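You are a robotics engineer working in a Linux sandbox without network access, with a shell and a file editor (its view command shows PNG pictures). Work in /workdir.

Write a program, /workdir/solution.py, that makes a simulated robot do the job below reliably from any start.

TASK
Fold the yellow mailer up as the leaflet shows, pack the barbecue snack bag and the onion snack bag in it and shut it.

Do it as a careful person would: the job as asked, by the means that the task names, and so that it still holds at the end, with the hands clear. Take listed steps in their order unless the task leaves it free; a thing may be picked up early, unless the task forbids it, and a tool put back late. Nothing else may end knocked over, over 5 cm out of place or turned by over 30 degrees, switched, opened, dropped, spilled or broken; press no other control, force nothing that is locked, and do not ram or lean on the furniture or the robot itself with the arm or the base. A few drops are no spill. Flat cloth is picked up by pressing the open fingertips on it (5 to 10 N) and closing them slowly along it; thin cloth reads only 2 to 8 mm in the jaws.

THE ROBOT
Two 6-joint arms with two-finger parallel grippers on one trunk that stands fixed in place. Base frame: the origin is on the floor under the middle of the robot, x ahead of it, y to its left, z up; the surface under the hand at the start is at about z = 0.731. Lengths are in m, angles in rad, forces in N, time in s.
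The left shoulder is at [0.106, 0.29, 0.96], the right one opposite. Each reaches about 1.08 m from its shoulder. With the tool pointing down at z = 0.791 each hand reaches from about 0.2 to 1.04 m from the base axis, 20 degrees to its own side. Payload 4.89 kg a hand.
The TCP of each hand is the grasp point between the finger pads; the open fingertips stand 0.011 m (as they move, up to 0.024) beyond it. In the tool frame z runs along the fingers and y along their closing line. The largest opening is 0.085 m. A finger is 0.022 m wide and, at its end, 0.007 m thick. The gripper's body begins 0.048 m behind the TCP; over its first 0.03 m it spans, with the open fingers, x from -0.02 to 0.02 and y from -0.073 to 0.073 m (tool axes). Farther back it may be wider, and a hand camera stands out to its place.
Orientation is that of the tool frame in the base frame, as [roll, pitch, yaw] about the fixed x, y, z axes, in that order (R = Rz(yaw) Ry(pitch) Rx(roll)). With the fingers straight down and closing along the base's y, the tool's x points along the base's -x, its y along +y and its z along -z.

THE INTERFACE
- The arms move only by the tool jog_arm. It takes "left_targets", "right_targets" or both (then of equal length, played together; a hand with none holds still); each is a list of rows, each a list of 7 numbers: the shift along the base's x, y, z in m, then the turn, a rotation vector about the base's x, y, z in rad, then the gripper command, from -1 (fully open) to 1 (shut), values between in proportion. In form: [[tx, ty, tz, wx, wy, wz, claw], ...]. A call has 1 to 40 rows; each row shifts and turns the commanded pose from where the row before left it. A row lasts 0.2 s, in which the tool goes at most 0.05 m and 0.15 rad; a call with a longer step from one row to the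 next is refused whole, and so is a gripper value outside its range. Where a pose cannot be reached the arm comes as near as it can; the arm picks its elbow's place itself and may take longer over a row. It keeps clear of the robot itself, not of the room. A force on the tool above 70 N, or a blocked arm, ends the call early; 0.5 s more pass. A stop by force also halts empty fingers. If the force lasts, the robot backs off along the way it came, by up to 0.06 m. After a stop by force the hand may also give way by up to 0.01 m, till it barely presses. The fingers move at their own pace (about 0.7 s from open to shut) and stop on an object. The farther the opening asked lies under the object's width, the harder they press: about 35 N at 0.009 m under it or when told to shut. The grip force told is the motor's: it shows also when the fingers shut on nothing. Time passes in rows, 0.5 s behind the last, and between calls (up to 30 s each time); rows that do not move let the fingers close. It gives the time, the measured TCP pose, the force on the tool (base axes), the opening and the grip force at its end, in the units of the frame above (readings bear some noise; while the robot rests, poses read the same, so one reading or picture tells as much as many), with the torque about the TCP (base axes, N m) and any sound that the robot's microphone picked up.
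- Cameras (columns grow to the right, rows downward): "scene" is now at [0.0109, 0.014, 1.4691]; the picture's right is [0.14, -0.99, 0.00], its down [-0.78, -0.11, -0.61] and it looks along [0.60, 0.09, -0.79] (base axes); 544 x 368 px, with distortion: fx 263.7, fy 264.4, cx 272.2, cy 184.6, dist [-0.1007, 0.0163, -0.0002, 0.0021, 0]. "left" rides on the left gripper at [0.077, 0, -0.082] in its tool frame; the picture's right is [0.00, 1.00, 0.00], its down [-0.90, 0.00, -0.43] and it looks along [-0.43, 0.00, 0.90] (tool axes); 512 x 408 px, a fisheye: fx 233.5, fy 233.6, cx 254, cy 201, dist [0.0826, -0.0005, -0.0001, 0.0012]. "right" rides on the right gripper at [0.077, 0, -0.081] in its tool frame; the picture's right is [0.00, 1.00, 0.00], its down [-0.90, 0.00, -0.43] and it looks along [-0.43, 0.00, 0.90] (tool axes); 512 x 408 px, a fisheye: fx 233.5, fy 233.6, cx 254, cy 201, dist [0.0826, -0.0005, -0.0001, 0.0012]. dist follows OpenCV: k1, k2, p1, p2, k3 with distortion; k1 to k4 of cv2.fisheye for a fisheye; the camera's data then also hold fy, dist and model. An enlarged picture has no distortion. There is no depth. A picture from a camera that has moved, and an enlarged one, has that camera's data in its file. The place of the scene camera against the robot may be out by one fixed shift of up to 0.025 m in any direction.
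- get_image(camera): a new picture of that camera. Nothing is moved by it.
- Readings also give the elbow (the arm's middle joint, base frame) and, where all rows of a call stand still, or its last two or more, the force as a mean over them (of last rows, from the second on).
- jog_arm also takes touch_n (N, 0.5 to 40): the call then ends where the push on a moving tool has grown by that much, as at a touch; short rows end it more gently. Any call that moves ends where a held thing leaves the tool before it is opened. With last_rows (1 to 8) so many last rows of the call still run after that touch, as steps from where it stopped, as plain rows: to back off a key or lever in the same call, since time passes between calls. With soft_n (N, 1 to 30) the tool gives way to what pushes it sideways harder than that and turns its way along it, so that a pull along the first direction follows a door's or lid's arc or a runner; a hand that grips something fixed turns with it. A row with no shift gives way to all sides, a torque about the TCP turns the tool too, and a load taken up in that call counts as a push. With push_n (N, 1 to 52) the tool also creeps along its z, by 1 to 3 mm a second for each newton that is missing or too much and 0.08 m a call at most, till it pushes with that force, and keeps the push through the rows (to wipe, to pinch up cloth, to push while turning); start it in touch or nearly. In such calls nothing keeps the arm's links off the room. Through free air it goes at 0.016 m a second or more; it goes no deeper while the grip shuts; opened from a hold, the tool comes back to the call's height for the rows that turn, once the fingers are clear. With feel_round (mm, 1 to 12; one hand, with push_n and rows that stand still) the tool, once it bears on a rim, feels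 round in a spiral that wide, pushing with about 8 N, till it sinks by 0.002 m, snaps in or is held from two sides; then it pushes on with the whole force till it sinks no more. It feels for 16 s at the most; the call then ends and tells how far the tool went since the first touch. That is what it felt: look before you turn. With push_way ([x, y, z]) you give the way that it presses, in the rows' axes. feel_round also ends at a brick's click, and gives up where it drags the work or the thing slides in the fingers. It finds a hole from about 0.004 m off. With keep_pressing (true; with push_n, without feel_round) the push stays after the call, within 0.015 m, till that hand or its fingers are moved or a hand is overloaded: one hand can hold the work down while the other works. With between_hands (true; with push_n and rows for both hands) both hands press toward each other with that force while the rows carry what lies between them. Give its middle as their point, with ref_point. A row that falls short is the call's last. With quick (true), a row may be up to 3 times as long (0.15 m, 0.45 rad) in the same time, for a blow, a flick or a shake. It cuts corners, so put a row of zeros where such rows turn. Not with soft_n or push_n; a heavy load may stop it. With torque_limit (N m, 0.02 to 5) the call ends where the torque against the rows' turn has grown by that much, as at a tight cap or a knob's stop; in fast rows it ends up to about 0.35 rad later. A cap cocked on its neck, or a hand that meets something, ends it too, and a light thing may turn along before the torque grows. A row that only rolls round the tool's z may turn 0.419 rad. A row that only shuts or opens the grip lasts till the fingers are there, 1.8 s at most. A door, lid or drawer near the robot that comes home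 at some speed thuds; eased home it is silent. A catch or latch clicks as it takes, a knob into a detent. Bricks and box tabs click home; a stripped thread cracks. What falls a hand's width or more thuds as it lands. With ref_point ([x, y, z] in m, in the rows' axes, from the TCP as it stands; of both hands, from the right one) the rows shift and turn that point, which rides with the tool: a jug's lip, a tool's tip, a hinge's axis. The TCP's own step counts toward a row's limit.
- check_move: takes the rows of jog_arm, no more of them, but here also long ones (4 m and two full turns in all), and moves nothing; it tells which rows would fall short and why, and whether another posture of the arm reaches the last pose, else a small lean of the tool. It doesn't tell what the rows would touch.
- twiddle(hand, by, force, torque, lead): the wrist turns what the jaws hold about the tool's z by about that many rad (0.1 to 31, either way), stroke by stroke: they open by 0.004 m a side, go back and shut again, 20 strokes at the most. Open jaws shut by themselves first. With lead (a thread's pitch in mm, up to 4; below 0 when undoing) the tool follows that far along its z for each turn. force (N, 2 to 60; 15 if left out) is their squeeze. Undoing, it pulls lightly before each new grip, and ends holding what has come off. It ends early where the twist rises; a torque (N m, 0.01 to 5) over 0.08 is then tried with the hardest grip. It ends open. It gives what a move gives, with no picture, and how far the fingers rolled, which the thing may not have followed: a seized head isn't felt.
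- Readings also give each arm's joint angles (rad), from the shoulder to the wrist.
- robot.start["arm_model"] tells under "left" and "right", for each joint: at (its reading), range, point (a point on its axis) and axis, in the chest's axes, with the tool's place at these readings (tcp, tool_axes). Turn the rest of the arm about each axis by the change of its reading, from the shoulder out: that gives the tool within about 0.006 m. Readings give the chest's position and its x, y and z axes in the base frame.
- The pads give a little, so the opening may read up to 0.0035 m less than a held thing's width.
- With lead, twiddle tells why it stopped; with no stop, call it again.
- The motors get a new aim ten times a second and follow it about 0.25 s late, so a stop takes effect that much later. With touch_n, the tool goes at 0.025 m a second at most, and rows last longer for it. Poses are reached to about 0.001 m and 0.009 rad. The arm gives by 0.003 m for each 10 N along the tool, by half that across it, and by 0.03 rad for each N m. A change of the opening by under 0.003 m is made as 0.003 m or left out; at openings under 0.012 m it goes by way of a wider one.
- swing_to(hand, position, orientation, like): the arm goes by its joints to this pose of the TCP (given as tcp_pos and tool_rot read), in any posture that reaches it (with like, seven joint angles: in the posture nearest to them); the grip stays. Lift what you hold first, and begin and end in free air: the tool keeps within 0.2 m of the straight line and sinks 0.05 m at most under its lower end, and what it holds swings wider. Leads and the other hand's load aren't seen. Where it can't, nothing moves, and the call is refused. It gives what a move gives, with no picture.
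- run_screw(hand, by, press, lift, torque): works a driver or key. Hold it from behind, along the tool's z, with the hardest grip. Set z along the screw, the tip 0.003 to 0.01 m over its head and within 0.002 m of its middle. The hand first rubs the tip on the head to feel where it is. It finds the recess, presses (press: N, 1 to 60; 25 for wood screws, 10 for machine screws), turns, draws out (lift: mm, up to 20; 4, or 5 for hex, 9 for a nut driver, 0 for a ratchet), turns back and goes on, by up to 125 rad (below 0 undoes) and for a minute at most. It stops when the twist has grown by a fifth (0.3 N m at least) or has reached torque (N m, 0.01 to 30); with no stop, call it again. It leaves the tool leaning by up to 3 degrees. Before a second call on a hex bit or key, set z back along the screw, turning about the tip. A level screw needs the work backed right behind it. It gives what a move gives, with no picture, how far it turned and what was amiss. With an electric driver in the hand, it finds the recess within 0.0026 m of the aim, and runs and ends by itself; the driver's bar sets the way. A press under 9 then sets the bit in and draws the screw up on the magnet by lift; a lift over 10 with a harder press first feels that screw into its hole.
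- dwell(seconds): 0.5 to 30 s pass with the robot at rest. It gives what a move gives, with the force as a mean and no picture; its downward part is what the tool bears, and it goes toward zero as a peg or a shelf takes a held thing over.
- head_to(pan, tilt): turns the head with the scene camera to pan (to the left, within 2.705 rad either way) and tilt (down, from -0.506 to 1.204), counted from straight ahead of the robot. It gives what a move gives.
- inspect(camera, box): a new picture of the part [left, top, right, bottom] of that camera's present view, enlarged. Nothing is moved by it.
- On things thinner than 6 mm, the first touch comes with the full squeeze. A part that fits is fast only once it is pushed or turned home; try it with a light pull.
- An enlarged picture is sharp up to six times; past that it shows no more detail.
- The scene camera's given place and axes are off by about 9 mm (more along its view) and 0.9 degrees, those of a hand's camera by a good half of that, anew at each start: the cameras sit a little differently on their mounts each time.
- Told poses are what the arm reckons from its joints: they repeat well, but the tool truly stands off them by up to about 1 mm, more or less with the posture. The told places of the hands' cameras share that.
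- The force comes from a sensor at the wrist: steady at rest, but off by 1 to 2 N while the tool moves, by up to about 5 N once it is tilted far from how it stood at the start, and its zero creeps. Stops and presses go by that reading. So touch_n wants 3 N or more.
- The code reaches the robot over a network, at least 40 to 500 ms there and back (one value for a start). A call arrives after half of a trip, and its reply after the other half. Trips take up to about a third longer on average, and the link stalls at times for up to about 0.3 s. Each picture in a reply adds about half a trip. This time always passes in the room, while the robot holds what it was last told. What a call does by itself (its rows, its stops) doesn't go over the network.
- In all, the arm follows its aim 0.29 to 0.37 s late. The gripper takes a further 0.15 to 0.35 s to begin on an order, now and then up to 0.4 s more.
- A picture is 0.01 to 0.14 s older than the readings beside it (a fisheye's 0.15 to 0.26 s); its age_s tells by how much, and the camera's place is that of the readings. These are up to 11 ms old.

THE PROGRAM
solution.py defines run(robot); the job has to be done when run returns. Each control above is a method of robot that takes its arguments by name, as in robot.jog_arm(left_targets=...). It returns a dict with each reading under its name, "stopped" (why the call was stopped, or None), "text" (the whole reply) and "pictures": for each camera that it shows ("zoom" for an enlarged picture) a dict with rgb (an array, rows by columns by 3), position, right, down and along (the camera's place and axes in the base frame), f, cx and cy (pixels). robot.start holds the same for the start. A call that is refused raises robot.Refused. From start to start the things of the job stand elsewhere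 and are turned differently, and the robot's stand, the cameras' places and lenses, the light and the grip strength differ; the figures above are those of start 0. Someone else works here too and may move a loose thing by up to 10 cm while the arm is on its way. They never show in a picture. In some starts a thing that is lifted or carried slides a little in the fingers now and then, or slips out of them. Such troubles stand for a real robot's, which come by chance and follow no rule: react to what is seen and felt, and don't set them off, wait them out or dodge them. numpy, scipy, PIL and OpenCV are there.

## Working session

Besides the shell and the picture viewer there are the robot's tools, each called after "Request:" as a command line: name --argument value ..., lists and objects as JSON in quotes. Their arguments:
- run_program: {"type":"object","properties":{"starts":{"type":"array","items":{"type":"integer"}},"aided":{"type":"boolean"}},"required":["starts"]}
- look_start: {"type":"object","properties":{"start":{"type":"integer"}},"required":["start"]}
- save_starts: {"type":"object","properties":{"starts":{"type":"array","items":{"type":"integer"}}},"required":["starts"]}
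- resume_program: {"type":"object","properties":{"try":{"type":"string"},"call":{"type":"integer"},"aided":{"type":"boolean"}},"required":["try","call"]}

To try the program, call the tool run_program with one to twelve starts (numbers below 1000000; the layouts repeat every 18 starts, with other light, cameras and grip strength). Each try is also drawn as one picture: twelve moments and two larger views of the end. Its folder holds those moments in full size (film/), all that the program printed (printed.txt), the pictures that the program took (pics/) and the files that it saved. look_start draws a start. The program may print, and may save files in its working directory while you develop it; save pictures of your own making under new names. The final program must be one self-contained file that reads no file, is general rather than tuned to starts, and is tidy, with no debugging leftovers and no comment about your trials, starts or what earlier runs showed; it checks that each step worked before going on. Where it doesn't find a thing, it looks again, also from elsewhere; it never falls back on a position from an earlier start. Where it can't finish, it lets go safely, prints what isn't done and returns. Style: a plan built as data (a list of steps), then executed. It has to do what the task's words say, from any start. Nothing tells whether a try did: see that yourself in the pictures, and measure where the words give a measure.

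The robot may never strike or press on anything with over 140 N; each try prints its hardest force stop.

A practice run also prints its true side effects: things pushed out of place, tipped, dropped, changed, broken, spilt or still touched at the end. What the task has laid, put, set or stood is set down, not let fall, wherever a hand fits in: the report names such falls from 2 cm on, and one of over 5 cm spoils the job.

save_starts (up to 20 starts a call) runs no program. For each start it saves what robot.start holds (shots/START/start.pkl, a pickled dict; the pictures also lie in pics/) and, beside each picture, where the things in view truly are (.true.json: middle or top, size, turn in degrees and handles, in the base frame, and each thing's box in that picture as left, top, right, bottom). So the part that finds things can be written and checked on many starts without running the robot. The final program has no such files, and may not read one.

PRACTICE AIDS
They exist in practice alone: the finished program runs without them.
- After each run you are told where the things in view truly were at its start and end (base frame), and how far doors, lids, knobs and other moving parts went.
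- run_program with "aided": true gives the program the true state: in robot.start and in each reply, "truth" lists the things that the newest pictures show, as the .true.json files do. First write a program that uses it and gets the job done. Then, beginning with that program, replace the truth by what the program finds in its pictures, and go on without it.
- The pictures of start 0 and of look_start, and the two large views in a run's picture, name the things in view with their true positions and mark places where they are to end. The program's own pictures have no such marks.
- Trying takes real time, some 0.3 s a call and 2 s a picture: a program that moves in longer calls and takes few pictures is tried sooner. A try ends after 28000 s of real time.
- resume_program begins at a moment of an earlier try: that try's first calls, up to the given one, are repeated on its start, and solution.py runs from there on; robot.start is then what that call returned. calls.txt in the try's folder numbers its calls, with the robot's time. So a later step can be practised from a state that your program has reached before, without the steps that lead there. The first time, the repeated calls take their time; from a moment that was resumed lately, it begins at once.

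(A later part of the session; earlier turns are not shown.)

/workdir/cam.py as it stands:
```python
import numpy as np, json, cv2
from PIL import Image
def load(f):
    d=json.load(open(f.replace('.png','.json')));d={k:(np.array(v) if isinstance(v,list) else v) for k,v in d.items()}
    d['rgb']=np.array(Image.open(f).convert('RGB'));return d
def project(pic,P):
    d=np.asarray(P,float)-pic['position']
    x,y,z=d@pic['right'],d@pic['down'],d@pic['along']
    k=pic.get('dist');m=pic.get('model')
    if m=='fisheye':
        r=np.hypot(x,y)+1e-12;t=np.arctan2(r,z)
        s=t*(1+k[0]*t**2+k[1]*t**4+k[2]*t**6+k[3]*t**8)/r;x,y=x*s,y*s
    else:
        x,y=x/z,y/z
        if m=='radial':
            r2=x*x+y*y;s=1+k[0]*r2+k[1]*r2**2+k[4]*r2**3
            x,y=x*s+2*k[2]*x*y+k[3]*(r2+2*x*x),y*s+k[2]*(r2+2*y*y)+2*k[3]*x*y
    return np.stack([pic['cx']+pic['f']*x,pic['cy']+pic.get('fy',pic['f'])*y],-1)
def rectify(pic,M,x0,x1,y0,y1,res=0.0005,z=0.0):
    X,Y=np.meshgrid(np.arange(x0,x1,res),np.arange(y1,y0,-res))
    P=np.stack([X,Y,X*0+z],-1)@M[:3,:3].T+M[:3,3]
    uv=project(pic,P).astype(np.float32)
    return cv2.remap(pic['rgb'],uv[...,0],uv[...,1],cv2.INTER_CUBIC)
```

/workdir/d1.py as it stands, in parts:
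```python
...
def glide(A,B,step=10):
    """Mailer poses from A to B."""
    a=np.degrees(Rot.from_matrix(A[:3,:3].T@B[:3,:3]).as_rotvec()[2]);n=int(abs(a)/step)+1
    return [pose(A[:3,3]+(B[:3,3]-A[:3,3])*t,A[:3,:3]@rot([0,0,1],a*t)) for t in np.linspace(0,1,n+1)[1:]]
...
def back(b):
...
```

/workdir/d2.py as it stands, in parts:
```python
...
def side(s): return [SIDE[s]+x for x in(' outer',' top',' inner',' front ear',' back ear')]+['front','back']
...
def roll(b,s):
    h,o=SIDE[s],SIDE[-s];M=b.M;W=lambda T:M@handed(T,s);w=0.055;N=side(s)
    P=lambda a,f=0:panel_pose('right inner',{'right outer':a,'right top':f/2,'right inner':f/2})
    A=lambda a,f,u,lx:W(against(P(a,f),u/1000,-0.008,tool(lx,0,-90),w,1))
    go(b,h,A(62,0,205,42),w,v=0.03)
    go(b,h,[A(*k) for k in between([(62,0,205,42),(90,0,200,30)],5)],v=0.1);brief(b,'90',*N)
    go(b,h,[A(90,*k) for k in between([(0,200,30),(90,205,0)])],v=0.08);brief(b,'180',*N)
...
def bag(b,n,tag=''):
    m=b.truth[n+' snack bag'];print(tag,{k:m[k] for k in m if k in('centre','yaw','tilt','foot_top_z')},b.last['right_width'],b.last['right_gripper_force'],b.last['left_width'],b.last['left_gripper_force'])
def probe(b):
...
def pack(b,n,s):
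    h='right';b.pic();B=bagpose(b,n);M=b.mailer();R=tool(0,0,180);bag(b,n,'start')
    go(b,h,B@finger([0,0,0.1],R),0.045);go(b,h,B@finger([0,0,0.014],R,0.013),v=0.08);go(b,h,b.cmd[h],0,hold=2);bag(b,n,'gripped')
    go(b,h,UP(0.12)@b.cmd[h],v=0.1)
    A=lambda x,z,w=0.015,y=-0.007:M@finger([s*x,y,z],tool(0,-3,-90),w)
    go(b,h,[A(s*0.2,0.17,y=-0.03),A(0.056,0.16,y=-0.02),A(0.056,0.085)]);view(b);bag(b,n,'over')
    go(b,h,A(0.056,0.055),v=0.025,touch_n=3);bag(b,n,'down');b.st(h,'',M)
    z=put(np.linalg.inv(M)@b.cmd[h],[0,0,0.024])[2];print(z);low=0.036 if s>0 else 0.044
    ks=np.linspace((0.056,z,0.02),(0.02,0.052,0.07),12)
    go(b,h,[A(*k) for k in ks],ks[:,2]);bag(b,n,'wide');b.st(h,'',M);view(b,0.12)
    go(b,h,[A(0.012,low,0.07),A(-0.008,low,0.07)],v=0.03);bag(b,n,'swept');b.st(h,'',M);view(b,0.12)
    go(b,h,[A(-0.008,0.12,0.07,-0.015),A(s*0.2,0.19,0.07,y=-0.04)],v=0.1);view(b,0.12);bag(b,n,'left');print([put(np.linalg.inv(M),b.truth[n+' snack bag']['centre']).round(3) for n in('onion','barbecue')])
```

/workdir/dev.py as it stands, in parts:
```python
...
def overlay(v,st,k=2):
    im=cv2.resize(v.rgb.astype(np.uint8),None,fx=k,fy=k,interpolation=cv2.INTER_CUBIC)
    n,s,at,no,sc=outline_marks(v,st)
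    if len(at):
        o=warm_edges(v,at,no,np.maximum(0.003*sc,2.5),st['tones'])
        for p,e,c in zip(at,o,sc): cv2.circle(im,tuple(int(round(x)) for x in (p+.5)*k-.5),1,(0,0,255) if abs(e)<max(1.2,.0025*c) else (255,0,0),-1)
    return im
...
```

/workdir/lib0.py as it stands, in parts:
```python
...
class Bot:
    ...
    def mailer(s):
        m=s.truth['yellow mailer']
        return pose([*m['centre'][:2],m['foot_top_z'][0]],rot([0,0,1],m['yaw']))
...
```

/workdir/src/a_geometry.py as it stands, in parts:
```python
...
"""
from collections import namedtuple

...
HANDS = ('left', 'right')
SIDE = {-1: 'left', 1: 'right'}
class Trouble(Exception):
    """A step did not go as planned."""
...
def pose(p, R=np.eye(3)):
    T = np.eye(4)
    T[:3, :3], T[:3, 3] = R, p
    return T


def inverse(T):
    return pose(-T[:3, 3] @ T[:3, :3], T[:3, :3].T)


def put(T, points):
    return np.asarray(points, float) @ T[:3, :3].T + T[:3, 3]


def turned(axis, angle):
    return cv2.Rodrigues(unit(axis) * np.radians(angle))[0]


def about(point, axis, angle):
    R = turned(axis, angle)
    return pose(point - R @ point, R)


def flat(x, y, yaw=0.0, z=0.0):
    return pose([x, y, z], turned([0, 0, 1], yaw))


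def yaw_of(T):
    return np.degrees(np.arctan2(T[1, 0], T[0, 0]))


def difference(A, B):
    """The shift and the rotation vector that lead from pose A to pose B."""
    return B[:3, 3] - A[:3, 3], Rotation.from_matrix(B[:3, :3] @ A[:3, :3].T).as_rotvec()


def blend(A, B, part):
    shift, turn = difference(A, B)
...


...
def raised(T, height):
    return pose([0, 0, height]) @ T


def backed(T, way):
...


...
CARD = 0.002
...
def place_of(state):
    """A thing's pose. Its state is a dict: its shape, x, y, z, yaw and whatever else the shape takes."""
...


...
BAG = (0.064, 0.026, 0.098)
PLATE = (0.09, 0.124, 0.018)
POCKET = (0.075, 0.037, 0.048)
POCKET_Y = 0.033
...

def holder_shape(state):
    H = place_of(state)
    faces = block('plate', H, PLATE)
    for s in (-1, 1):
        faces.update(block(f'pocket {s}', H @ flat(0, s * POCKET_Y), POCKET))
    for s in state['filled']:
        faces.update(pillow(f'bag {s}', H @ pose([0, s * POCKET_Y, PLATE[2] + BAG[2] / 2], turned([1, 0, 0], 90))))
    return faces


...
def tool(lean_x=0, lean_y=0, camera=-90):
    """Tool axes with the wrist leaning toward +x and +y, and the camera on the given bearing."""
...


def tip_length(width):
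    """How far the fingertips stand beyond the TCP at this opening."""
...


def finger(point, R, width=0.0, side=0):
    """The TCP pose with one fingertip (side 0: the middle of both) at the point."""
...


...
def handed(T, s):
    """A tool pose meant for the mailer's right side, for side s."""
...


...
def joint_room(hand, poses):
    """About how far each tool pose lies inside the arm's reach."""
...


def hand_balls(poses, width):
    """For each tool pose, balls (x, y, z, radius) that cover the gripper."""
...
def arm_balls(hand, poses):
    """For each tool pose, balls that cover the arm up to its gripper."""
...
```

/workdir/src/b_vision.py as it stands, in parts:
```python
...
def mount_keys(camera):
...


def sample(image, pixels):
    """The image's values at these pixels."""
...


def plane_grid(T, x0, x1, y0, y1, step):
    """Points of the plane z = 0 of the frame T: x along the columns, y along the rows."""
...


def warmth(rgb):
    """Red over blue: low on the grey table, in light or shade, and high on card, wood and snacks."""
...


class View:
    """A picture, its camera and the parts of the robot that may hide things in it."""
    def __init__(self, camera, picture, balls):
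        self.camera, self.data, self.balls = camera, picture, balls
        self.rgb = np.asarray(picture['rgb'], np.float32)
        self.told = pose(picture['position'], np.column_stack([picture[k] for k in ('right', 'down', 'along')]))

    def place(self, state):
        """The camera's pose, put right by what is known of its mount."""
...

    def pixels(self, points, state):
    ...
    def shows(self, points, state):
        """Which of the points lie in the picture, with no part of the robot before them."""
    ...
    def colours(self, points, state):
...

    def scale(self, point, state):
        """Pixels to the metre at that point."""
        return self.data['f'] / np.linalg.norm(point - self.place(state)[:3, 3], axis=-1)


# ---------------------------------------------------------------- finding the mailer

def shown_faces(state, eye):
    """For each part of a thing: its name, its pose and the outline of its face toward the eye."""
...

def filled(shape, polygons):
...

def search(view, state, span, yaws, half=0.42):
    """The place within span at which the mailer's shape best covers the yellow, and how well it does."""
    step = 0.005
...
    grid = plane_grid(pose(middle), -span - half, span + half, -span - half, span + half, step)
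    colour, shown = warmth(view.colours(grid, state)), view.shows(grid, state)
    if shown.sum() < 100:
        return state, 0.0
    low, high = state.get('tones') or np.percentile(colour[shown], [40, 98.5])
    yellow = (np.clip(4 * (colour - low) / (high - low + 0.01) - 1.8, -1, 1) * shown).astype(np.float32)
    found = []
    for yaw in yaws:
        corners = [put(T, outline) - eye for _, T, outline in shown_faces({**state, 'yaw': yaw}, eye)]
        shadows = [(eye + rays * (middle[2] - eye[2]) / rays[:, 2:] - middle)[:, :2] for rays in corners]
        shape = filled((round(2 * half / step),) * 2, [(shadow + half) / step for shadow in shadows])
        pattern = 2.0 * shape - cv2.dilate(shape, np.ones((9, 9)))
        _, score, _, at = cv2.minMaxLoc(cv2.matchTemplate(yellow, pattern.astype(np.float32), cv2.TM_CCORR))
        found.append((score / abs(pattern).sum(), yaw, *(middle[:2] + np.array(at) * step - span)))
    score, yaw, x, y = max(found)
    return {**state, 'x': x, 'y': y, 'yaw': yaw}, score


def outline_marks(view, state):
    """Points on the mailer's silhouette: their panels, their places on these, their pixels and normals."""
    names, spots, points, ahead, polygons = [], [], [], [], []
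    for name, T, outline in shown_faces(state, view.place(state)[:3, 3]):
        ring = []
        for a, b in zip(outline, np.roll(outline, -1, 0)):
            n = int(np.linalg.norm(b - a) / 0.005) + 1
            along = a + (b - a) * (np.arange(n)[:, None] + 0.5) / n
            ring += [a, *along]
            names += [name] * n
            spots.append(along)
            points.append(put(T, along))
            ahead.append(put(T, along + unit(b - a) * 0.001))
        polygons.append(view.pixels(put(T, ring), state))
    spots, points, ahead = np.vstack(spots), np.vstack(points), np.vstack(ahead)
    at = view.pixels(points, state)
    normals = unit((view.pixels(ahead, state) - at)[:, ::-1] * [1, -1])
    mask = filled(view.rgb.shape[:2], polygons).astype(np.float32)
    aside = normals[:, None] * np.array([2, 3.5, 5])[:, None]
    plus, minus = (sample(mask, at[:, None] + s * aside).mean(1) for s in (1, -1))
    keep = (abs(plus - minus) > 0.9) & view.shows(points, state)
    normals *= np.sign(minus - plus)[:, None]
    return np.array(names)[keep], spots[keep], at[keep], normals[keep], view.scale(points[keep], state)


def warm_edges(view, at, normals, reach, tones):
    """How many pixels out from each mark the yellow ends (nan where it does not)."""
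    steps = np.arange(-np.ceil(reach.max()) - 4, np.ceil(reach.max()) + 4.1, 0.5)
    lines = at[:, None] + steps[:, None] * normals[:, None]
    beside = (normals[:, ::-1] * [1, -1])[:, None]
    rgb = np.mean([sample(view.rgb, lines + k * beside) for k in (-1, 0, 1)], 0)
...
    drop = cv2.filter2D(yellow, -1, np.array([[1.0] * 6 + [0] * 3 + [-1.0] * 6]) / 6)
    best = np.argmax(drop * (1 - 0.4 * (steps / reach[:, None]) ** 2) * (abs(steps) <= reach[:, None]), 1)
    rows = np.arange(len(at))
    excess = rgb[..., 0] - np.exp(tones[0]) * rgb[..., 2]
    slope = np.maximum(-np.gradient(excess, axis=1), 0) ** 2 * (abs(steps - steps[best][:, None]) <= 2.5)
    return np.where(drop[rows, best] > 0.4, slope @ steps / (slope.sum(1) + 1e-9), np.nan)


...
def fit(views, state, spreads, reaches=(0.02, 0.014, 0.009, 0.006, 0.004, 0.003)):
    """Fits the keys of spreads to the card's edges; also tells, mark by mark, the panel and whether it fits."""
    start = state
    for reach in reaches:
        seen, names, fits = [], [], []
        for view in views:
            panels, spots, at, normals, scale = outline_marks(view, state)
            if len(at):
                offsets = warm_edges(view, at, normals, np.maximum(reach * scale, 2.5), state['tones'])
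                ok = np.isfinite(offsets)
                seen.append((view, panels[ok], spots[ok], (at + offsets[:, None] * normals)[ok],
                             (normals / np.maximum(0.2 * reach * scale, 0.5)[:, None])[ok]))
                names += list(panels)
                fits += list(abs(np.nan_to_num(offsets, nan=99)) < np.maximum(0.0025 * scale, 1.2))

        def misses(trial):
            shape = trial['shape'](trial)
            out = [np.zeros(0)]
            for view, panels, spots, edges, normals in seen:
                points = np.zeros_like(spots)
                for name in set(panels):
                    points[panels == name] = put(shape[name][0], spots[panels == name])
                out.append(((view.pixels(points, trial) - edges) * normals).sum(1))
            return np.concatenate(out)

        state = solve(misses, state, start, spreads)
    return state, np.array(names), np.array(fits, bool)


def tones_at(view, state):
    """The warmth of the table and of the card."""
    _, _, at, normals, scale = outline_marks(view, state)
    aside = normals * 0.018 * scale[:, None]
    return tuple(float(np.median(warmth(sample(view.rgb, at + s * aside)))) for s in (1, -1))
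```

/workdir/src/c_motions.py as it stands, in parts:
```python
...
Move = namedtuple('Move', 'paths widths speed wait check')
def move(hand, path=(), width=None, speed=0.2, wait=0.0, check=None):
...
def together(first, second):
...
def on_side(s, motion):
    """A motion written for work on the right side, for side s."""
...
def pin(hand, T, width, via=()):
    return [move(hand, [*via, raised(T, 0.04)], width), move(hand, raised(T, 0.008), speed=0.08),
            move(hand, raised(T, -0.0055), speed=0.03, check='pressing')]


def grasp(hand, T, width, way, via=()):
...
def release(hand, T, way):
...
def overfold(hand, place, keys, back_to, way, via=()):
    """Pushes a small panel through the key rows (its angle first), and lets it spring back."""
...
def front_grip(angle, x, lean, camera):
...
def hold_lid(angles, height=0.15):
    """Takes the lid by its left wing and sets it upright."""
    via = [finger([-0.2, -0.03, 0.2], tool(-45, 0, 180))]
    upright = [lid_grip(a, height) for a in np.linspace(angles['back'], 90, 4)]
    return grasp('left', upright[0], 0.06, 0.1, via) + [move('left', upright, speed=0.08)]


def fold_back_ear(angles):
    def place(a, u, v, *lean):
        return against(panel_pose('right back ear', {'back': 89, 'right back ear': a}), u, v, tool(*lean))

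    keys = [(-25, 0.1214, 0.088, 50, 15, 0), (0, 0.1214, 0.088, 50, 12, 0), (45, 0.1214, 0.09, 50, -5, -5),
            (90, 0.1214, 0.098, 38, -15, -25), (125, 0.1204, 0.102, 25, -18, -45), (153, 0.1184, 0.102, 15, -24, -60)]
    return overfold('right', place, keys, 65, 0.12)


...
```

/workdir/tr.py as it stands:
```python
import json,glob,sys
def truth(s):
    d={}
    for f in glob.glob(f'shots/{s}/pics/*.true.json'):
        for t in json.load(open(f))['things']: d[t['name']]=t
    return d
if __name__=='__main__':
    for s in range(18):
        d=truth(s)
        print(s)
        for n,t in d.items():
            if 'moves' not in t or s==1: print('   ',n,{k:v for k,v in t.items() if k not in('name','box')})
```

View /workdir/pics/m.png

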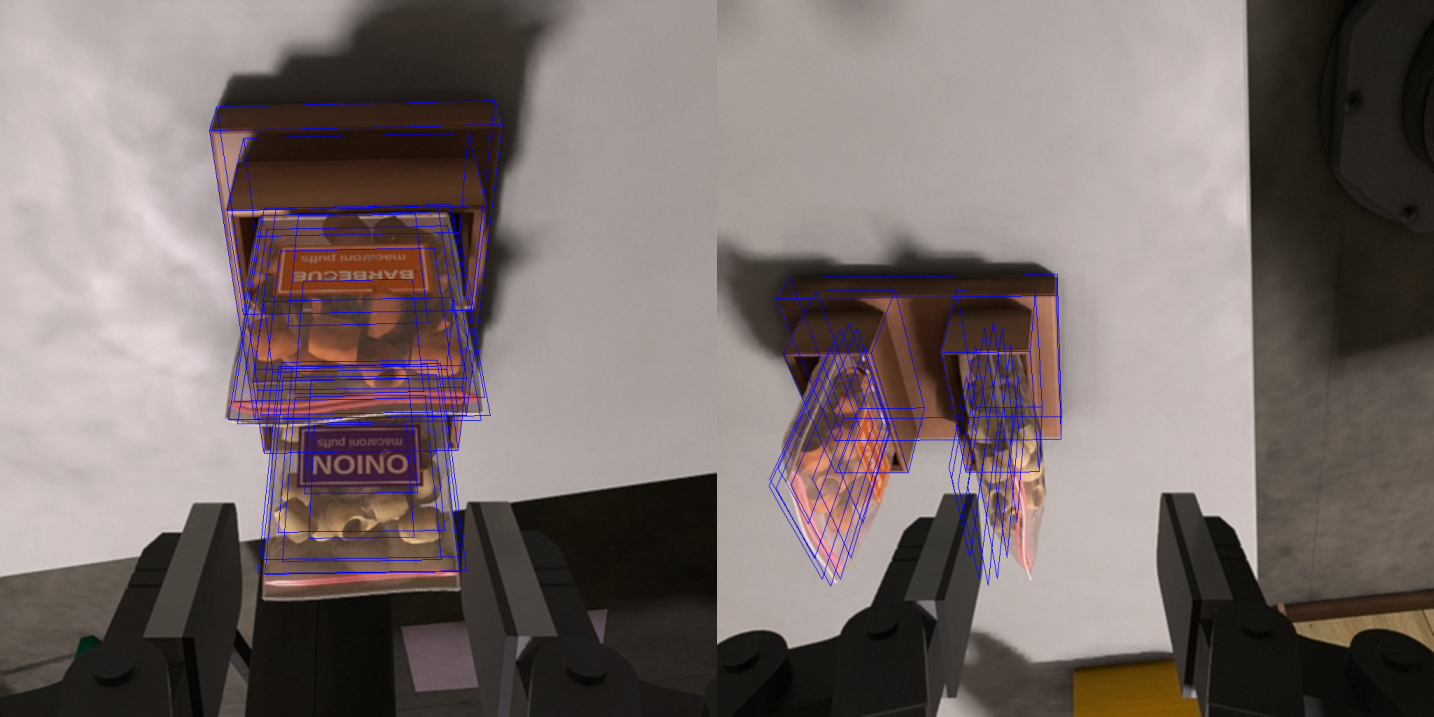

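```bash
cd /workdir && python3 - <<'EOF'
s=open('src/a_geometry.py').read()
s=s.replace('''def holder_shape(state):''','''def pocket_pose(state, s):
    """The upright frame of the bag in pocket s, leaning as the bag does."""
    return place_of(state) @ flat(0, s * POCKET_Y) @ about([0, 0, 0.033], [1, 0, 0], state.get(('lean', s), 0))


def holder_shape(state):''').replace("H @ pose([0, s * POCKET_Y, PLATE[2] + BAG[2] / 2]","pocket_pose(state, s) @ pose([0, 0, PLATE[2] + BAG[2] / 2]")
open('src/a_geometry.py','w').write(s)
s=open('src/b_vision.py').read()
s=s.replace('''for k in ('right', 'down', 'along')]))
''','''for k in ('right', 'down', 'along')]))
        self.grey = np.median(warmth(self.rgb))
''').replace('''    def scale(self, point, state):''','''    def balance(self, table, state):
        """Takes the table's own warmth as grey."""
        grid = plane_grid(table, -0.4, 0.5, 0.04, 0.42, 0.01)
        shown = self.shows(grid, state)
        if shown.sum() > 50:
            self.grey = np.percentile(warmth(self.colours(grid[shown], state)), 25)

    def warm(self, rgb, state):
        """From 0 for the table's colour to 1 for the thing's."""
        return np.clip((warmth(rgb) - self.grey) / state['contrast'] * 2 - 0.5, 0, 1)

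    def covers(self, points, state):
        """Which of the points have the thing in their line of sight."""
        faces = [self.pixels(put(T, outline), state) for _, T, outline in shown_faces(state, self.place(state)[:3, 3])]
        mask = cv2.dilate(filled(self.rgb.shape[:2], faces), np.ones((5, 5)))
        return sample(mask, self.pixels(points, state)) > 0

    def scale(self, point, state):''')
s=s.replace('finding the mailer','finding things')
a=s.index('def search');b=s.index('def outline_marks')
s=s[:a]+'''def search(view, state, span, yaws, others=(), allowed=None):
    """The place within span at which the thing's shape best covers warm colour, and how well it does."""
    step = 0.004
    eye, middle = view.place(state)[:3, 3], place_of(state)[:3, 3]
    shadows = {}
    for yaw in yaws:
        corners = [put(T, outline) - eye for _, T, outline in shown_faces({**state, 'yaw': yaw}, eye)]
        shadows[yaw] = [(eye + rays * (middle[2] - eye[2]) / rays[:, 2:] - middle)[:, :2] / step for rays in corners]
    half, span = min(150, 8 + int(max(abs(np.vstack(s)).max() for s in shadows.values()))), int(span / step)
    grid = plane_grid(pose(middle), *np.array([-span - half, span + half + 0.5] * 2) * step, step)
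    shown = view.shows(grid, state)
    for other in others:
        shown &= ~view.covers(grid, other)
    warm = ((2 * view.warm(view.colours(grid, state), state) - 1) * shown).astype(np.float32)
    places = grid[half:-half, half:-half]
    mask = None if allowed is None else allowed(places).astype(np.uint8)
    found = []
    for yaw in yaws:
        shape = filled((2 * half + 1,) * 2, [shadow + half for shadow in shadows[yaw]])
        pattern = (2.0 * shape - cv2.dilate(shape, np.ones((11, 11)))).astype(np.float32)
        _, score, _, at = cv2.minMaxLoc(cv2.matchTemplate(warm, pattern, cv2.TM_CCORR), mask)
        found.append((score / abs(pattern).sum(), yaw, *places[at[::-1]][:2]))
    score, yaw, x, y = max(found)
    return {**state, 'x': x, 'y': y, 'yaw': yaw}, score


'''+s[b:]
s=s.replace("on the mailer's silhouette: their panels,","on a thing's silhouette: their parts,")
s=s.replace("normals, reach, tones):","normals, reach, state):").replace("the yellow ends","the warm colour ends")
s=s.replace('''    yellow = np.clip((warmth(rgb) - tones[0]) / (tones[1] - tones[0]) * 2 - 0.3, 0, 1)
    drop = cv2.filter2D(yellow,''','''    drop = cv2.filter2D(view.warm(rgb, state),''').replace("np.exp(tones[0])","np.exp(view.grey)").replace("2.5), state['tones'])","2.5), state)")
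s=s.replace("to the card's edges; also tells, mark by mark, the panel and","to the thing's edges; also tells, mark by mark, the part and").replace('panels','parts')
s=s[:s.index('def tones_at')]+'''def find_table(view, state, near=None):
    """The table's frame, from the step in brightness at its front edge."""
    def steps(frame, y0, y1, pitch):
        ys, xs = np.arange(y0, y1, pitch), np.arange(-0.3, 0.3, 0.01)
        grid = put(frame, np.stack(np.meshgrid(xs, ys, 0), -1)[:, :, 0])
        shown, light = view.shows(grid, state), np.log(view.colours(grid, state)[..., 2] + 6)
        rise = np.clip(light[2:] - light[:-2], -0.3, 0.3) * (shown[2:] & shown[:-2])
        return ys[1:-1], rise.sum(1) / np.maximum(shown[1:-1].sum(1), 20)

    if near is None:
        frames, band = [place_of({**state, 'yaw': yaw}) for yaw in np.arange(-130, -50, 0.5)], (-0.4, 0, 0.004)
    else:
        frames, band = [near @ flat(0, 0, turn) for turn in np.arange(-3, 3, 0.1)], (-0.07, 0.07, 0.002)
    frame = max(frames, key=lambda frame: (np.maximum(steps(frame, *band)[1], 0) ** 3).sum())
    ys, rise = steps(frame, *band)
    # The top's front face gives two steps; the edge is the inner one.
    peaks = (rise > 0.3 * rise.max()) & (rise >= np.roll(rise, 1)) & (abs(ys - ys[rise.argmax()]) < 0.025)
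    if rise.max() < 0.08:
        raise Trouble("the table's edge is not to be seen")
    return frame @ flat(0, ys[peaks].max())


'''
open('src/b_vision.py','w').write(s)
s=open('dev.py').read().replace("st['tones'])","st)");open('dev.py','w').write(s)
s=open('src/c_motions.py').read()
s=s.replace("via = [finger([-0.2, -0.03, 0.2], tool(-45, 0, 180))]\n    upright","upright").replace("0.06, 0.1, via) + [move('left', upright","0.06, 0.09, [backed(upright[0], 0.12)]) + [move('left', upright")
s=s.replace("""[(-25, 0.1214, 0.088, 50, 15, 0), (0, 0.1214, 0.088, 50, 12, 0), (45, 0.1214, 0.09, 50, -5, -5),
            (90, 0.1214, 0.098, 38, -15, -25), (125, 0.1204, 0.102, 25, -18, -45), (153, 0.1184, 0.102, 15, -24, -60)]
    return overfold('right', place, keys, 65, 0.12)""","""[(-25, 0.1224, 0.096, 45, 10, 0), (0, 0.1224, 0.096, 45, 6, 0), (45, 0.1224, 0.098, 44, -12, -5),
            (90, 0.1214, 0.101, 35, -19, -25), (125, 0.1204, 0.102, 26, -20, -45), (153, 0.1184, 0.102, 18, -24, -60)]
    return overfold('right', place, keys, 65, 0.1)""")
open('src/c_motions.py','w').write(s)
EOF
cat > src/d_arms.py <<'EOF'
# ---------------------------------------------------------------- the robot

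class Arms:
    """Turns moves into rows, and keeps the readings."""

    def __init__(self, robot):
        self.robot, self.reading = robot, robot.start
        self.aim = {hand: self.measured(hand) for hand in HANDS}
        self.width = {hand: self.reading[hand + '_width'] for hand in HANDS}
        self.clicks = 0

    def measured(self, hand):
        return pose(self.reading[hand + '_tcp_pos'], Rotation.from_euler('xyz', self.reading[hand + '_tool_rot']).as_matrix())

    def force(self, hand):
        return np.array(self.reading[hand + '_force'])

    def call(self, control, **arguments):
        try:
            reply = getattr(self.robot, control)(**arguments)
        except self.robot.Refused as refusal:
            raise Trouble(f'{control} was refused: {refusal}')
        if 'left_tcp_pos' in reply:
            self.reading = reply
        self.clicks += sum(line.count('click') for line in reply['text'].split('\n') if 'heard' in line)
        return reply

    def view(self, camera, box=None):
        if box is None:
            picture = self.call('get_image', camera=camera)['pictures'][camera]
        else:
            picture = self.call('inspect', camera=camera, box=[int(b) for b in box])['pictures']['zoom']
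        balls = []
        for hand in HANDS:
            T = self.measured(hand)[None]
            balls += [hand_balls(T, self.reading[hand + '_width'])[0], arm_balls(hand, T)[0]]
        return View(camera, picture, np.vstack(balls))

    def track(self, motion, frame):
        """The pose and the opening of each moving hand, row by row."""
        track = {hand: [] for hand in motion.paths}
        now = dict(self.aim)
        for i in range(max(1, *map(len, motion.paths.values()))):
            goal = {hand: frame @ path[min(i, len(path) - 1)] if len(path) else now[hand] for hand, path in motion.paths.items()}
            ways = np.linalg.norm([difference(now[hand], goal[hand]) for hand in goal], axis=2)
            count = max(1, int(np.ceil((ways / [motion.speed, 0.7]).max() / 0.2)))
            for hand in goal:
                widths = motion.widths.get(hand, [self.width[hand]])
                track[hand] += [(blend(now[hand], goal[hand], (k + 1) / count), widths[min(i, len(widths) - 1)]) for k in range(count)]
            now.update(goal)
        return {hand: rows + rows[-1:] * round(motion.wait / 0.2) for hand, rows in track.items()}

    def follow(self, track, **options):
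        """Runs a track. Tells whether a touch ended it."""
        while any(track.values()):
            targets = {}
            for hand, rows in track.items():
                targets[hand + '_targets'] = []
                for T, self.width[hand] in rows[:40]:
                    claw = np.clip(1 - self.width[hand] / 0.0425, -1, 1)
                    targets[hand + '_targets'].append([float(v) for v in np.r_[(*difference(self.aim[hand], T), claw)]])
                    self.aim[hand] = T
            reply = self.call('jog_arm', **targets, **options)
            astray = max(np.linalg.norm(difference(self.aim[hand], self.measured(hand))[0]) for hand in track) > 0.012
            if reply['stopped'] or astray:
                self.aim = {hand: self.measured(hand) for hand in HANDS}
            done = 40
            if reply['stopped'] and 'held thing' in reply['text']:
                # Springy card that leaves a finger ends a call, too; what a hand really holds is checked elsewhere.
                row = re.search(r'in row (\d+)', reply['text'])
                done = max(1, int(row.group(1)) - 1) if row else 1
                track = {hand: rows[:done] + self.way_back(hand, rows[done:] or rows[-1:]) for hand, rows in track.items()}
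            elif reply['stopped'] and 'touch_n' in options:
                return True
            elif reply['stopped'] or astray:
                raise Trouble(f"an arm fell short of its way ({reply['stopped'] or 'out of reach'})")
            track = {hand: rows[done:] for hand, rows in track.items()}
        return False

    def way_back(self, hand, rows):
        """Rows from where a stop left the hand onto the rest of its track."""
        return [(blend(self.aim[hand], rows[0][0], part), rows[0][1]) for part in (0.25, 0.5, 0.75)] + rows


EOF
sed -i 's/^from collections import namedtuple/import re\nfrom collections import namedtuple/' src/a_geometry.py
cat > src/e_job.py <<'EOF'
# ---------------------------------------------------------------- the job

PLACE = {'x': 0.02, 'y': 0.02, 'yaw': 6}


def strayed(before, after):
    """How far a thing's outer parts have moved."""
    shift, turn = difference(place_of(before), place_of(after))
    return np.linalg.norm(shift) + 0.12 * np.linalg.norm(turn)


def well_seen(fits, share=0.6):
    return len(fits) >= 30 and fits.mean() >= share


class Job:
    """What is known of the table and the things on it, and the moves and looks that rest on that."""

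    def __init__(self, robot):
        self.arms = Arms(robot)
        self.wide = self.table = self.mailer = self.holder = None
        self.pockets = {}

    def view(self, camera, state, points=None):
        """A new picture; of the scene camera, one enlarged to the points."""
        box = None
        if camera == 'scene' and points is not None:
            at, size = self.wide.pixels(points, state), np.array(self.wide.rgb.shape[1::-1])
            box = [*np.clip(at.min(0) - 14, 0, size - 40), *np.clip(at.max(0) + 14, 40, size)]
        view = self.arms.view(camera, box)
        if camera == 'scene' and box is None:
            self.wide = view
        if self.table is not None:
            view.balance(self.table, state)
        return view

    def views(self, state, hands=()):
        points = np.vstack([put(T, outline) for _, T, outline in shown_faces(state, np.zeros(3))])
        return [self.view(camera, state, points) for camera in ('scene', *hands)]

    def locate(self, state, spreads, hands=(), others=(), share=0.6):
        """A thing's state from new pictures (None if they don't show it), and those pictures."""
        for span, turns in ((0.06, (-8, -4, 0, 4, 8)), (0.2, range(-60, 61, 4))):
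            yaws = [state['yaw'] + turn for turn in turns]
            if span > 0.1:
                state = search(self.view('scene', state), state, span, yaws, others, self.on_table)[0]
            views = self.views(state, hands)
            found, _, fits = fit(views, state, spreads)
            if not well_seen(fits, 0.85):
                other, _, other_fits = fit(views, search(views[0], state, 0.06, yaws, others)[0], spreads)
                if other_fits.sum() > 1.1 * fits.sum():
                    found, fits = other, other_fits
            if well_seen(fits, share):
                return found, views
        return None, views

    def look(self, hands=(), loose=()):
        """Finds the mailer anew, with the angles of its standing walls and of the loose panels."""
        spreads = {**PLACE, **{wall: 3 for wall in ('front', 'back') if wall in self.mailer}, **{name: 10 for name in loose}}
        found, views = self.locate(self.mailer, spreads, hands)
        if found is None:
            raise Trouble('the mailer is not to be seen in the shape it should have')
        self.mailer = found
        return views

    def on_table(self, points):
        return abs(put(inverse(self.table), points)[..., 1] - 0.19) < 0.18

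    def look_for_holder(self, hands=()):
        guess = self.holder
        if guess is None:
            view, yaws = self.view('scene', self.mailer), range(0, 180, 10)
            blank = {**self.mailer, 'shape': holder_shape, 'contrast': 0.35, 'filled': (-1, 1)}
            spots = put(self.table, [(x, 0.19, 0) for x in (-0.35, 0, 0.35, 0.7)])
            guess = max((search(view, {**blank, 'x': x, 'y': y}, 0.19, yaws, [self.mailer], self.on_table)
                         for x, y, _ in spots), key=lambda found: found[1])[0]
        spreads = {**PLACE, **{('lean', s): 6 for s in guess['filled']}}
        found, views = self.locate(guess, spreads, hands, [self.mailer], 0.45)
        if found is None:
            raise Trouble('the holder with the bags is not to be seen')
        self.holder = found
        return views

    def room(self, hand, poses):
        """How far the arm keeps from the end of its reach, the table, the holder and the things at the back."""
        arm = arm_balls(hand, poses)[:, 12:]
        balls = np.hstack([arm, hand_balls(poses, 0.04)])
        _, y, z = np.moveaxis(put(inverse(self.table), arm[..., :3]), -1, 0)
        size = [PLATE[0] / 2, PLATE[1] / 2, PLATE[2] + BAG[2] if self.holder['filled'] else POCKET[2]]
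        beside = np.maximum(abs(put(inverse(place_of(self.holder)), balls[..., :3])) - size, 0)
        return min(joint_room(hand, poses).min(), (np.linalg.norm(beside, axis=-1) - balls[..., 3]).min(),
                   (np.hypot(np.minimum(y, 0), np.maximum(z, 0)) - arm[..., 3]).min(),
                   (np.hypot(np.maximum(0.37 - y, 0), np.maximum(z - 0.15, 0)) - arm[..., 3]).min(),
                   (np.hypot(np.maximum(0.47 - y, 0), np.maximum(z - 0.3, 0)) - arm[..., 3]).min())

    def card_room(self, places):
        """How far the mailer keeps from the holder at these places."""
        rings = [put(T, np.linspace(outline, np.roll(outline, -1, 0), 5)).reshape(-1, 3)
                 for _, T, outline in shown_faces({**self.mailer, 'x': 0, 'y': 0, 'z': 0, 'yaw': 0}, np.zeros(3))]
        points = np.vstack([put(inverse(place_of(self.holder)) @ M, np.vstack(rings)) for M in places])
        return np.linalg.norm(np.maximum(abs(points[:, :2]) - np.array(PLATE[:2]) / 2, 0), axis=1).min()

    def go(self, motion, frame=np.eye(4), **options):
        """Makes one move and checks what it should lead to. Tells whether a touch ended it."""
        arms = self.arms
        track = arms.track(motion, frame)
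        for hand, rows in track.items():
            if joint_room(hand, rows[-1][0][None])[0] < -0.012:
                raise Trouble(f'the {hand} hand cannot reach there')
        hand, before = next(iter(track)), {hand: arms.force(hand) for hand in HANDS}
        touched = arms.follow(track, **options)
        if any(np.linalg.norm(arms.force(h)) > max(30, np.linalg.norm(before[h]) + 3) for h in HANDS):
            raise Trouble('something is in the way')
        if motion.check == 'pressing' and (arms.force(hand) - before[hand])[2] < 3:
            raise Trouble('the fingers do not press on the card')
        if motion.check == 'card' and not 0.0008 < arms.reading[hand + '_width'] < 0.005:
            raise Trouble('the fingers have not got the card')
        if motion.check == 'clicked' and not arms.clicks:
            raise Trouble('the tabs did not click home')
        return touched

    def act(self, motion):
        """Brings the hands near, makes sure that the mailer is still there, and goes through with the motion."""
        for _ in range(4):
            before, first = self.mailer, motion(self.mailer)[0]
            self.go(first, place_of(before))
            self.look()
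            if strayed(before, self.mailer) < 0.012:
                break
            self.park(list(first.paths))
        else:
            raise Trouble('the mailer does not stay put')
        first, *rest = motion(self.mailer)
        if strayed(before, self.mailer) > 0.002:
            rest.insert(0, first._replace(paths={hand: path[-1:] for hand, path in first.paths.items()}))
        self.arms.clicks = 0
        for step in rest:
            self.go(step, place_of(self.mailer))

    def park(self, hands=HANDS):
        """Takes the hands up and aside."""
        middle = put(inverse(self.table), place_of(self.mailer)[:3, 3])[0]
        paths = {}
        for s, hand in SIDE.items():
            if hand in hands:
                rest, now = self.table @ pose([middle + s * 0.3, 0.08, 0.27], tool(s * 10)), self.arms.aim[hand]
                paths[hand] = [raised(now, max(0, rest[2, 3] - now[2, 3])), rest]
        self.go(Move(paths, {}, 0.22, 0, None))


# ---------------------------------------------------------------- surveying

def spot_blank(job):
    """Finds the flat blank and the table roughly, turning the head and clearing the view if need be."""
    arms = job.arms
    guess = {'shape': mailer_shape, 'contrast': 0.7, 'x': 0.65, 'y': 0.05, 'z': 0.731, 'yaw': 0}
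    for pan in (None, 0.0, 0.5, -0.5):
        if pan is not None:
            job.go(Move({hand: [pose([0.45, -s * 0.6, 1.08], tool(0, 0, 180))] for s, hand in SIDE.items()}, {}, 0.2, 0, None))
            arms.call('head_to', pan=pan, tilt=0.85)
        view = job.view('scene', guess)
        found, score = search(view, guess, 0.55, range(-180, 180, 5))
        if score > 0.55:
            job.mailer = fit([view], found, PLACE)[0]
            job.table = find_table(view, job.mailer)
            return
    raise Trouble('the flat mailer is not to be seen')


def feel_height(job):
    """The table's height, from a touch on the middle of the blank."""
    T = finger(put(place_of(job.mailer), [0, 0.02, CARD]), tool(0, 0, 180))
    job.go(move('left', [raised(T, 0.12), raised(T, 0.035)], 0, speed=0.15))
    if not job.go(move('left', raised(T, -0.025), speed=0.015), touch_n=4):
        raise Trouble('the table is not where it seemed')
    job.go(move('left', raised(job.arms.aim['left'], -0.002), speed=0.01))
    height = put(job.arms.measured('left'), [0, 0, tip_length(0)])[2] - CARD
    job.go(move('left', raised(T, 0.05)))
    return height


def survey(job):
    """Finds the blank, the table and the holder, and learns from the blank how the cameras sit."""
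    job.table = job.holder = None
    spot_blank(job)
    rough, views = job.mailer, []
    job.park()
    for s, hand in ((1, 'right'), (-1, 'left')):
        for x, y, bearing in ((0.17, -0.08, -10), (0.02, -0.06, -140), (0.17, 0.08, -60)):
            T = handed(pose([x, y, 0.24], tool(0, 0, bearing)), s)
            job.go(move(hand, T, 0.085, wait=0.4), place_of({**rough, 'yaw': -90}))
            views.append(job.view(hand, rough))
        if hand == 'right':
            job.park([hand])
    state = search(views[-2], rough, 0.16, rough['yaw'] + np.arange(-30, 31, 3))[0]
    job.mailer = fit(views[-2:-1], state, {**PLACE, 'z': 0.01})[0]
    state = {**job.mailer, 'z': feel_height(job)}
    job.park()
    shift = (place_of(state) - place_of(rough))[:3, 3]
    state.update(zip(mount_keys('scene'), shift @ job.wide.told[:3, :3]))
    views += job.views(state)
    mounts = {key: spread for camera, off in (('scene', 0.02), ('left', 0.006), ('right', 0.006))
              for key, spread in zip(mount_keys(camera), [off] * 3 + [1] * 3)}
    job.mailer = fit(views, state, {**PLACE, **mounts}, (0.025, 0.02, 0.014, 0.009, 0.006, 0.004, 0.003, 0.003))[0]
    if not all(well_seen(fit([view], job.mailer, PLACE, [0.003])[2], 0.7) for view in views):
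        raise Trouble('the pictures of the mailer do not agree')
    near = pose(shift) @ job.table
    view = job.view('scene', job.mailer, plane_grid(near, -0.3, 0.31, -0.06, 0.07, 0.06).reshape(-1, 3))
    job.table = find_table(view, job.mailer, near)
    job.look_for_holder()


# ---------------------------------------------------------------- moving the mailer

def glide(A, B):
    """Mailer poses from A to B."""
    return [blend(A, B, part) for part in np.linspace(0, 1, int(abs(yaw_of(inverse(A) @ B)) / 4) + 3)]


def slide_blank(job, goal):
    """Moves the flat blank toward the goal with a fingertip in each of two opposite inner corners."""
    now, end = inverse(job.table) @ place_of(job.mailer), inverse(job.table) @ goal
    yaw = yaw_of(now)

    def reach(corner):
        """The yaw nearest to the goal's at which the hands are still side by side."""
        line = (yaw + np.degrees(np.arctan2(*corner[::-1])) + 180) % 360 - 180
        return np.clip(0, yaw - line - 62, yaw - line + 62) if abs(line) < 70 else 999, abs(line)

    corner = min((np.array([sx * 0.1445, sy * 0.0695]) for sx in (1, -1) for sy in (1, -1)), key=lambda c: np.abs(reach(c)).tolist())
    yaws = np.linspace(yaw, reach(corner)[0], int(abs(yaw - reach(corner)[0]) / 3) + 2)
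    depths = [max(end[1, 3], 0.022 + abs(put(flat(0, 0, a), [*corner, 0])[1])) for a in yaws]
    x = min(now[0, 3], end[0, 3])
    while x > now[0, 3] - 0.2 and job.card_room([job.table @ flat(x, y, a) for y, a in zip(depths, yaws)]) < 0.02:
        x -= 0.01
    way = [flat(x, now[1, 3], yaw)] + [flat(x, y, a) for y, a in zip(depths, yaws)] + [end] * int(yaws[-1] == 0)

    def both(places, z, **how):
        R = tool(0, 0, -90 * np.sign(corner[0]))
        return together(*(move(hand, [M @ finger([*s * corner, z], R) for M in places], 0, **how) for s, hand in SIDE.items()))

    here = [np.eye(4)]
    job.act(lambda angles: [both([pose([0, 0, 0.11]), *here], 0.05), both(here, 0.008, speed=0.08), both(here, -0.0012, speed=0.02)])
    job.go(both(way, -0.0012, speed=0.07), job.table)
    job.go(both(way[-1:], 0.06), job.table)
    return job.table @ way[-1]


def drag_by_wall(job, goal):
    """Moves the mailer to the goal by its front wall."""
    def grip(camera):
        return front_grip(job.mailer['front'], -0.03, 0, camera)

    def way(camera):
        return np.array(glide(place_of(job.mailer), goal)) @ grip(camera)

    if job.card_room(glide(place_of(job.mailer), goal)[1:]) < min(0.008, job.card_room([place_of(job.mailer)])):
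        goal = pose(-0.06 * job.table[:3, 0]) @ place_of(job.mailer)
    camera = max((0, 180), key=lambda c: job.room('left', way(c)))
    job.act(lambda angles: grasp('left', grip(camera), 0.045, 0.07, [pose([0, -0.03, 0.23]) @ grip(camera)]))
    job.go(move('left', way(camera), speed=0.09))
    for step in release('left', goal @ grip(camera), 0.08):
        job.go(step)
    return goal


def bring(job, site, motions):
    """Brings the mailer to a place of the site that leaves the arms room for these motions."""
    angles = {'front': 87, 'back': 86, 'flap': 68, **job.mailer}
    moves = [step for motion in motions for step in motion(angles)]
    poses = {hand: np.vstack([step.paths[hand] for step in moves if hand in step.paths]) for hand in HANDS}

    def room(M):
        return min(0.06, 2 * job.card_room([M]), *(job.room(hand, M @ poses[hand]) for hand in HANDS))

    for _ in range(5):
        now = inverse(job.table) @ place_of(job.mailer)
        depths = site.depths(yaw_of(now))
        on_site = min(site.yaws) - 4 < yaw_of(now) < max(site.yaws) + 4 and min(depths) - 0.006 < now[1, 3] < max(depths) + 0.006
        if on_site and room(job.table @ now) > 0.03:
            return
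        holder = put(inverse(job.table), place_of(job.holder)[:3, 3])[0]
        places = [flat(holder - gap, y, yaw) for gap in np.arange(0.24, 0.58, 0.03) for yaw in site.yaws for y in site.depths(yaw)]
        goal = job.table @ max(places, key=lambda M: room(job.table @ M) - 0.01 * np.linalg.norm(M - now))
        if on_site and room(job.table @ now) > room(goal) - 0.008:
            return
        reached = (drag_by_wall if 'front' in job.mailer else slide_blank)(job, goal)
        job.mailer = {**job.mailer, 'x': reached[0, 3], 'y': reached[1, 3], 'yaw': yaw_of(reached)}
        job.park()
        job.look()
    raise Trouble('the mailer does not come to its place')


# ---------------------------------------------------------------- packing

def over_box(x, z, width=0.018, y=-0.007):
    return finger([x, y, z], tool(0, -3), width)


def packing_reach(angles):
    return [move('right', [over_box(x, z) for x in (-0.056, 0.056) for z in (0.05, 0.17)]), move('left', front_grip(90, -0.03, 0, 0))]


def name_pockets(job, view):
    """The barbecue bag is the redder of the two."""
    def redness(s):
        inside = plane_grid(pocket_pose(job.holder, s) @ pose([0, 0, 0], turned([1, 0, 0], 90)), -0.024, 0.025, 0.06, 0.095, 0.002)
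        red, green, blue = np.moveaxis(np.log(view.colours(inside, job.holder) + 6), -1, 0)
        return np.mean(3 * red - 2 * green - blue)

    s = max((-1, 1), key=redness)
    job.pockets = {'barbecue': s, 'onion': -s}


def grip_gently(job, widths):
    """Closes the right hand step by step till it squeezes a little."""
    for width in widths:
        job.go(move('right', width=width, wait=0.4))
        if job.arms.reading['right_gripper_force'] > 6:
            return
    raise Trouble('the fingers have not got the bag')


def carry(job, motion, frame=np.eye(4), **options):
    touched = job.go(motion, frame, **options)
    if job.arms.reading['right_gripper_force'] < 2.5:
        raise Trouble('the bag has slipped out')
    return touched


def take_from_holder(job, flavour):
    def above(bearing):
        return place_of(job.holder) @ finger([0, 0, 0.18], tool(0, 0, bearing))

    for _ in range(4):
        before = job.holder
        bearing = max((0, 180), key=lambda b: -above(b)[:3, 0] @ place_of(job.mailer)[:3, 1])
        job.go(move('right', above(bearing), 0.052, wait=0.4))
        views = job.look_for_holder(['right'])
        if strayed(before, job.holder) < 0.02:
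            break
    if not job.pockets:
        name_pockets(job, views[-1])
    s = job.pockets[flavour]
    R, bag = above(bearing)[:3, :3], pocket_pose(job.holder, s)
    top, grip = finger(put(bag, [0, 0, 0.1]), R, 0.018), finger(put(bag, [0, 0, 0.081]), R, 0.018)
    job.go(move('right', raised(top, 0.035)))
    job.go(move('right', [top, grip], speed=0.06))
    grip_gently(job, (0.021, 0.018, 0.015, 0.012))
    job.holder = {**job.holder, 'filled': tuple(k for k in job.holder['filled'] if k != s)}
    carry(job, move('right', raised(grip, 0.12), speed=0.1))


def lay_in_box(job, s):
    """Stands the bag at one end of the box and lays it over toward the middle, between the opening fingers."""
    for _ in range(4):
        before = job.mailer
        carry(job, move('right', [over_box(0.1, 0.2, y=-0.03), over_box(s * 0.056, 0.18, y=-0.02)]), place_of(before))
        job.look(['right'])
        if strayed(before, job.mailer) < 0.012:
            break
    M = place_of(job.mailer)
    carry(job, move('right', [over_box(s * 0.056, 0.16), over_box(s * 0.056, 0.1)], speed=0.08), M)
    carry(job, move('right', over_box(s * 0.056, 0.055), speed=0.025), M, touch_n=3)
    height = put(inverse(M) @ job.arms.aim['right'], [0, 0, tip_length(0.018)])[2]
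    rows, low = np.linspace((s * 0.056, height, 0.024), (s * 0.02, 0.052, 0.07), 12), 0.04 - s * 0.004
    job.go(move('right', [over_box(*row) for row in rows], rows[:, 2]), M)
    job.go(move('right', [over_box(s * 0.012, low, 0.07), over_box(-s * 0.008, low, 0.07)], speed=0.03), M)
    job.go(move('right', [over_box(-s * 0.008, 0.12, 0.07, -0.015), over_box(0, 0.15, 0.07, -0.03)], speed=0.1, wait=0.4), M)


def pack(job, flavour, s):
    take_from_holder(job, flavour)
    lay_in_box(job, s)
    job.look(['right'])


EOF
cat > src/f_plan.py <<'EOF'
# ---------------------------------------------------------------- the plan

# A site lists the yaws, and for a yaw the distances from the table's edge, at which a step can be done.
Site = namedtuple('Site', 'yaws depths')
FRONT_OVERHANGS = Site([0], lambda yaw: [0.095])
FLAP_OVERHANGS = Site([-115, -125, -135, -145], lambda yaw: [-0.042 - put(flat(0, 0, yaw), [0.04, 0.304, 0])[1]])
ON_TABLE = Site(range(-40, 25, 8), lambda yaw: [0.09, 0.13, 0.17])

# A step is made of motions, or is a task of its own. Its result is the crease angles that it leaves.
Step = namedtuple('Step', 'name site motions result task', defaults=[None, (), {}, None])


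def side_step(name, s, motions, panels, angle):
    return Step(name.format(SIDE[s]), ON_TABLE, [on_side(s, motion) for motion in motions],
                {f'{SIDE[s]} {panel}': angle for panel in panels})


PLAN = [
    Step('find the mailer and the bags', task=survey),
    Step('raise the front wall', FRONT_OVERHANGS, [pin_for_front, raise_front], {'front': 87}),
    Step('raise the back wall', FLAP_OVERHANGS, [on_side(-1, pin_for_back), on_side(-1, raise_back)], {'back': 85}),
    side_step('fold the {} front ear in', -1, [hold_front, fold_front_ear], ['front ear'], 88),
    side_step('fold the {} back ear in', -1, [hold_lid, fold_back_ear], ['back ear'], 88),
    side_step('fold the {} front ear in', 1, [hold_front, fold_front_ear], ['front ear'], 88),
    side_step('fold the {} back ear in', 1, [hold_lid, fold_back_ear], ['back ear'], 88),
    side_step('roll the {} side wall in and lock it', 1, [hold_lid, roll_side], ['outer', 'top', 'inner'], 90),
    side_step('roll the {} side wall in and lock it', -1, [hold_lid, roll_side], ['outer', 'top', 'inner'], 90),
    Step('pack the barbecue snack bag', ON_TABLE, [packing_reach], task=lambda job: pack(job, 'barbecue', 1)),
    Step('pack the onion snack bag', ON_TABLE, [packing_reach], task=lambda job: pack(job, 'onion', -1)),
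    Step('fold the wings and the tuck flap in', ON_TABLE, [hold_lid_low, fold_first_wing, fold_flap, hold_flap, fold_second_wing],
         {'right wing': 91, 'flap': 67, 'left wing': 91}),
    Step('shut the lid', ON_TABLE, [pin_rim, shut_lid], {'lid': 90, 'flap': 90}),
]
EOF
```

```text
(no output)
```

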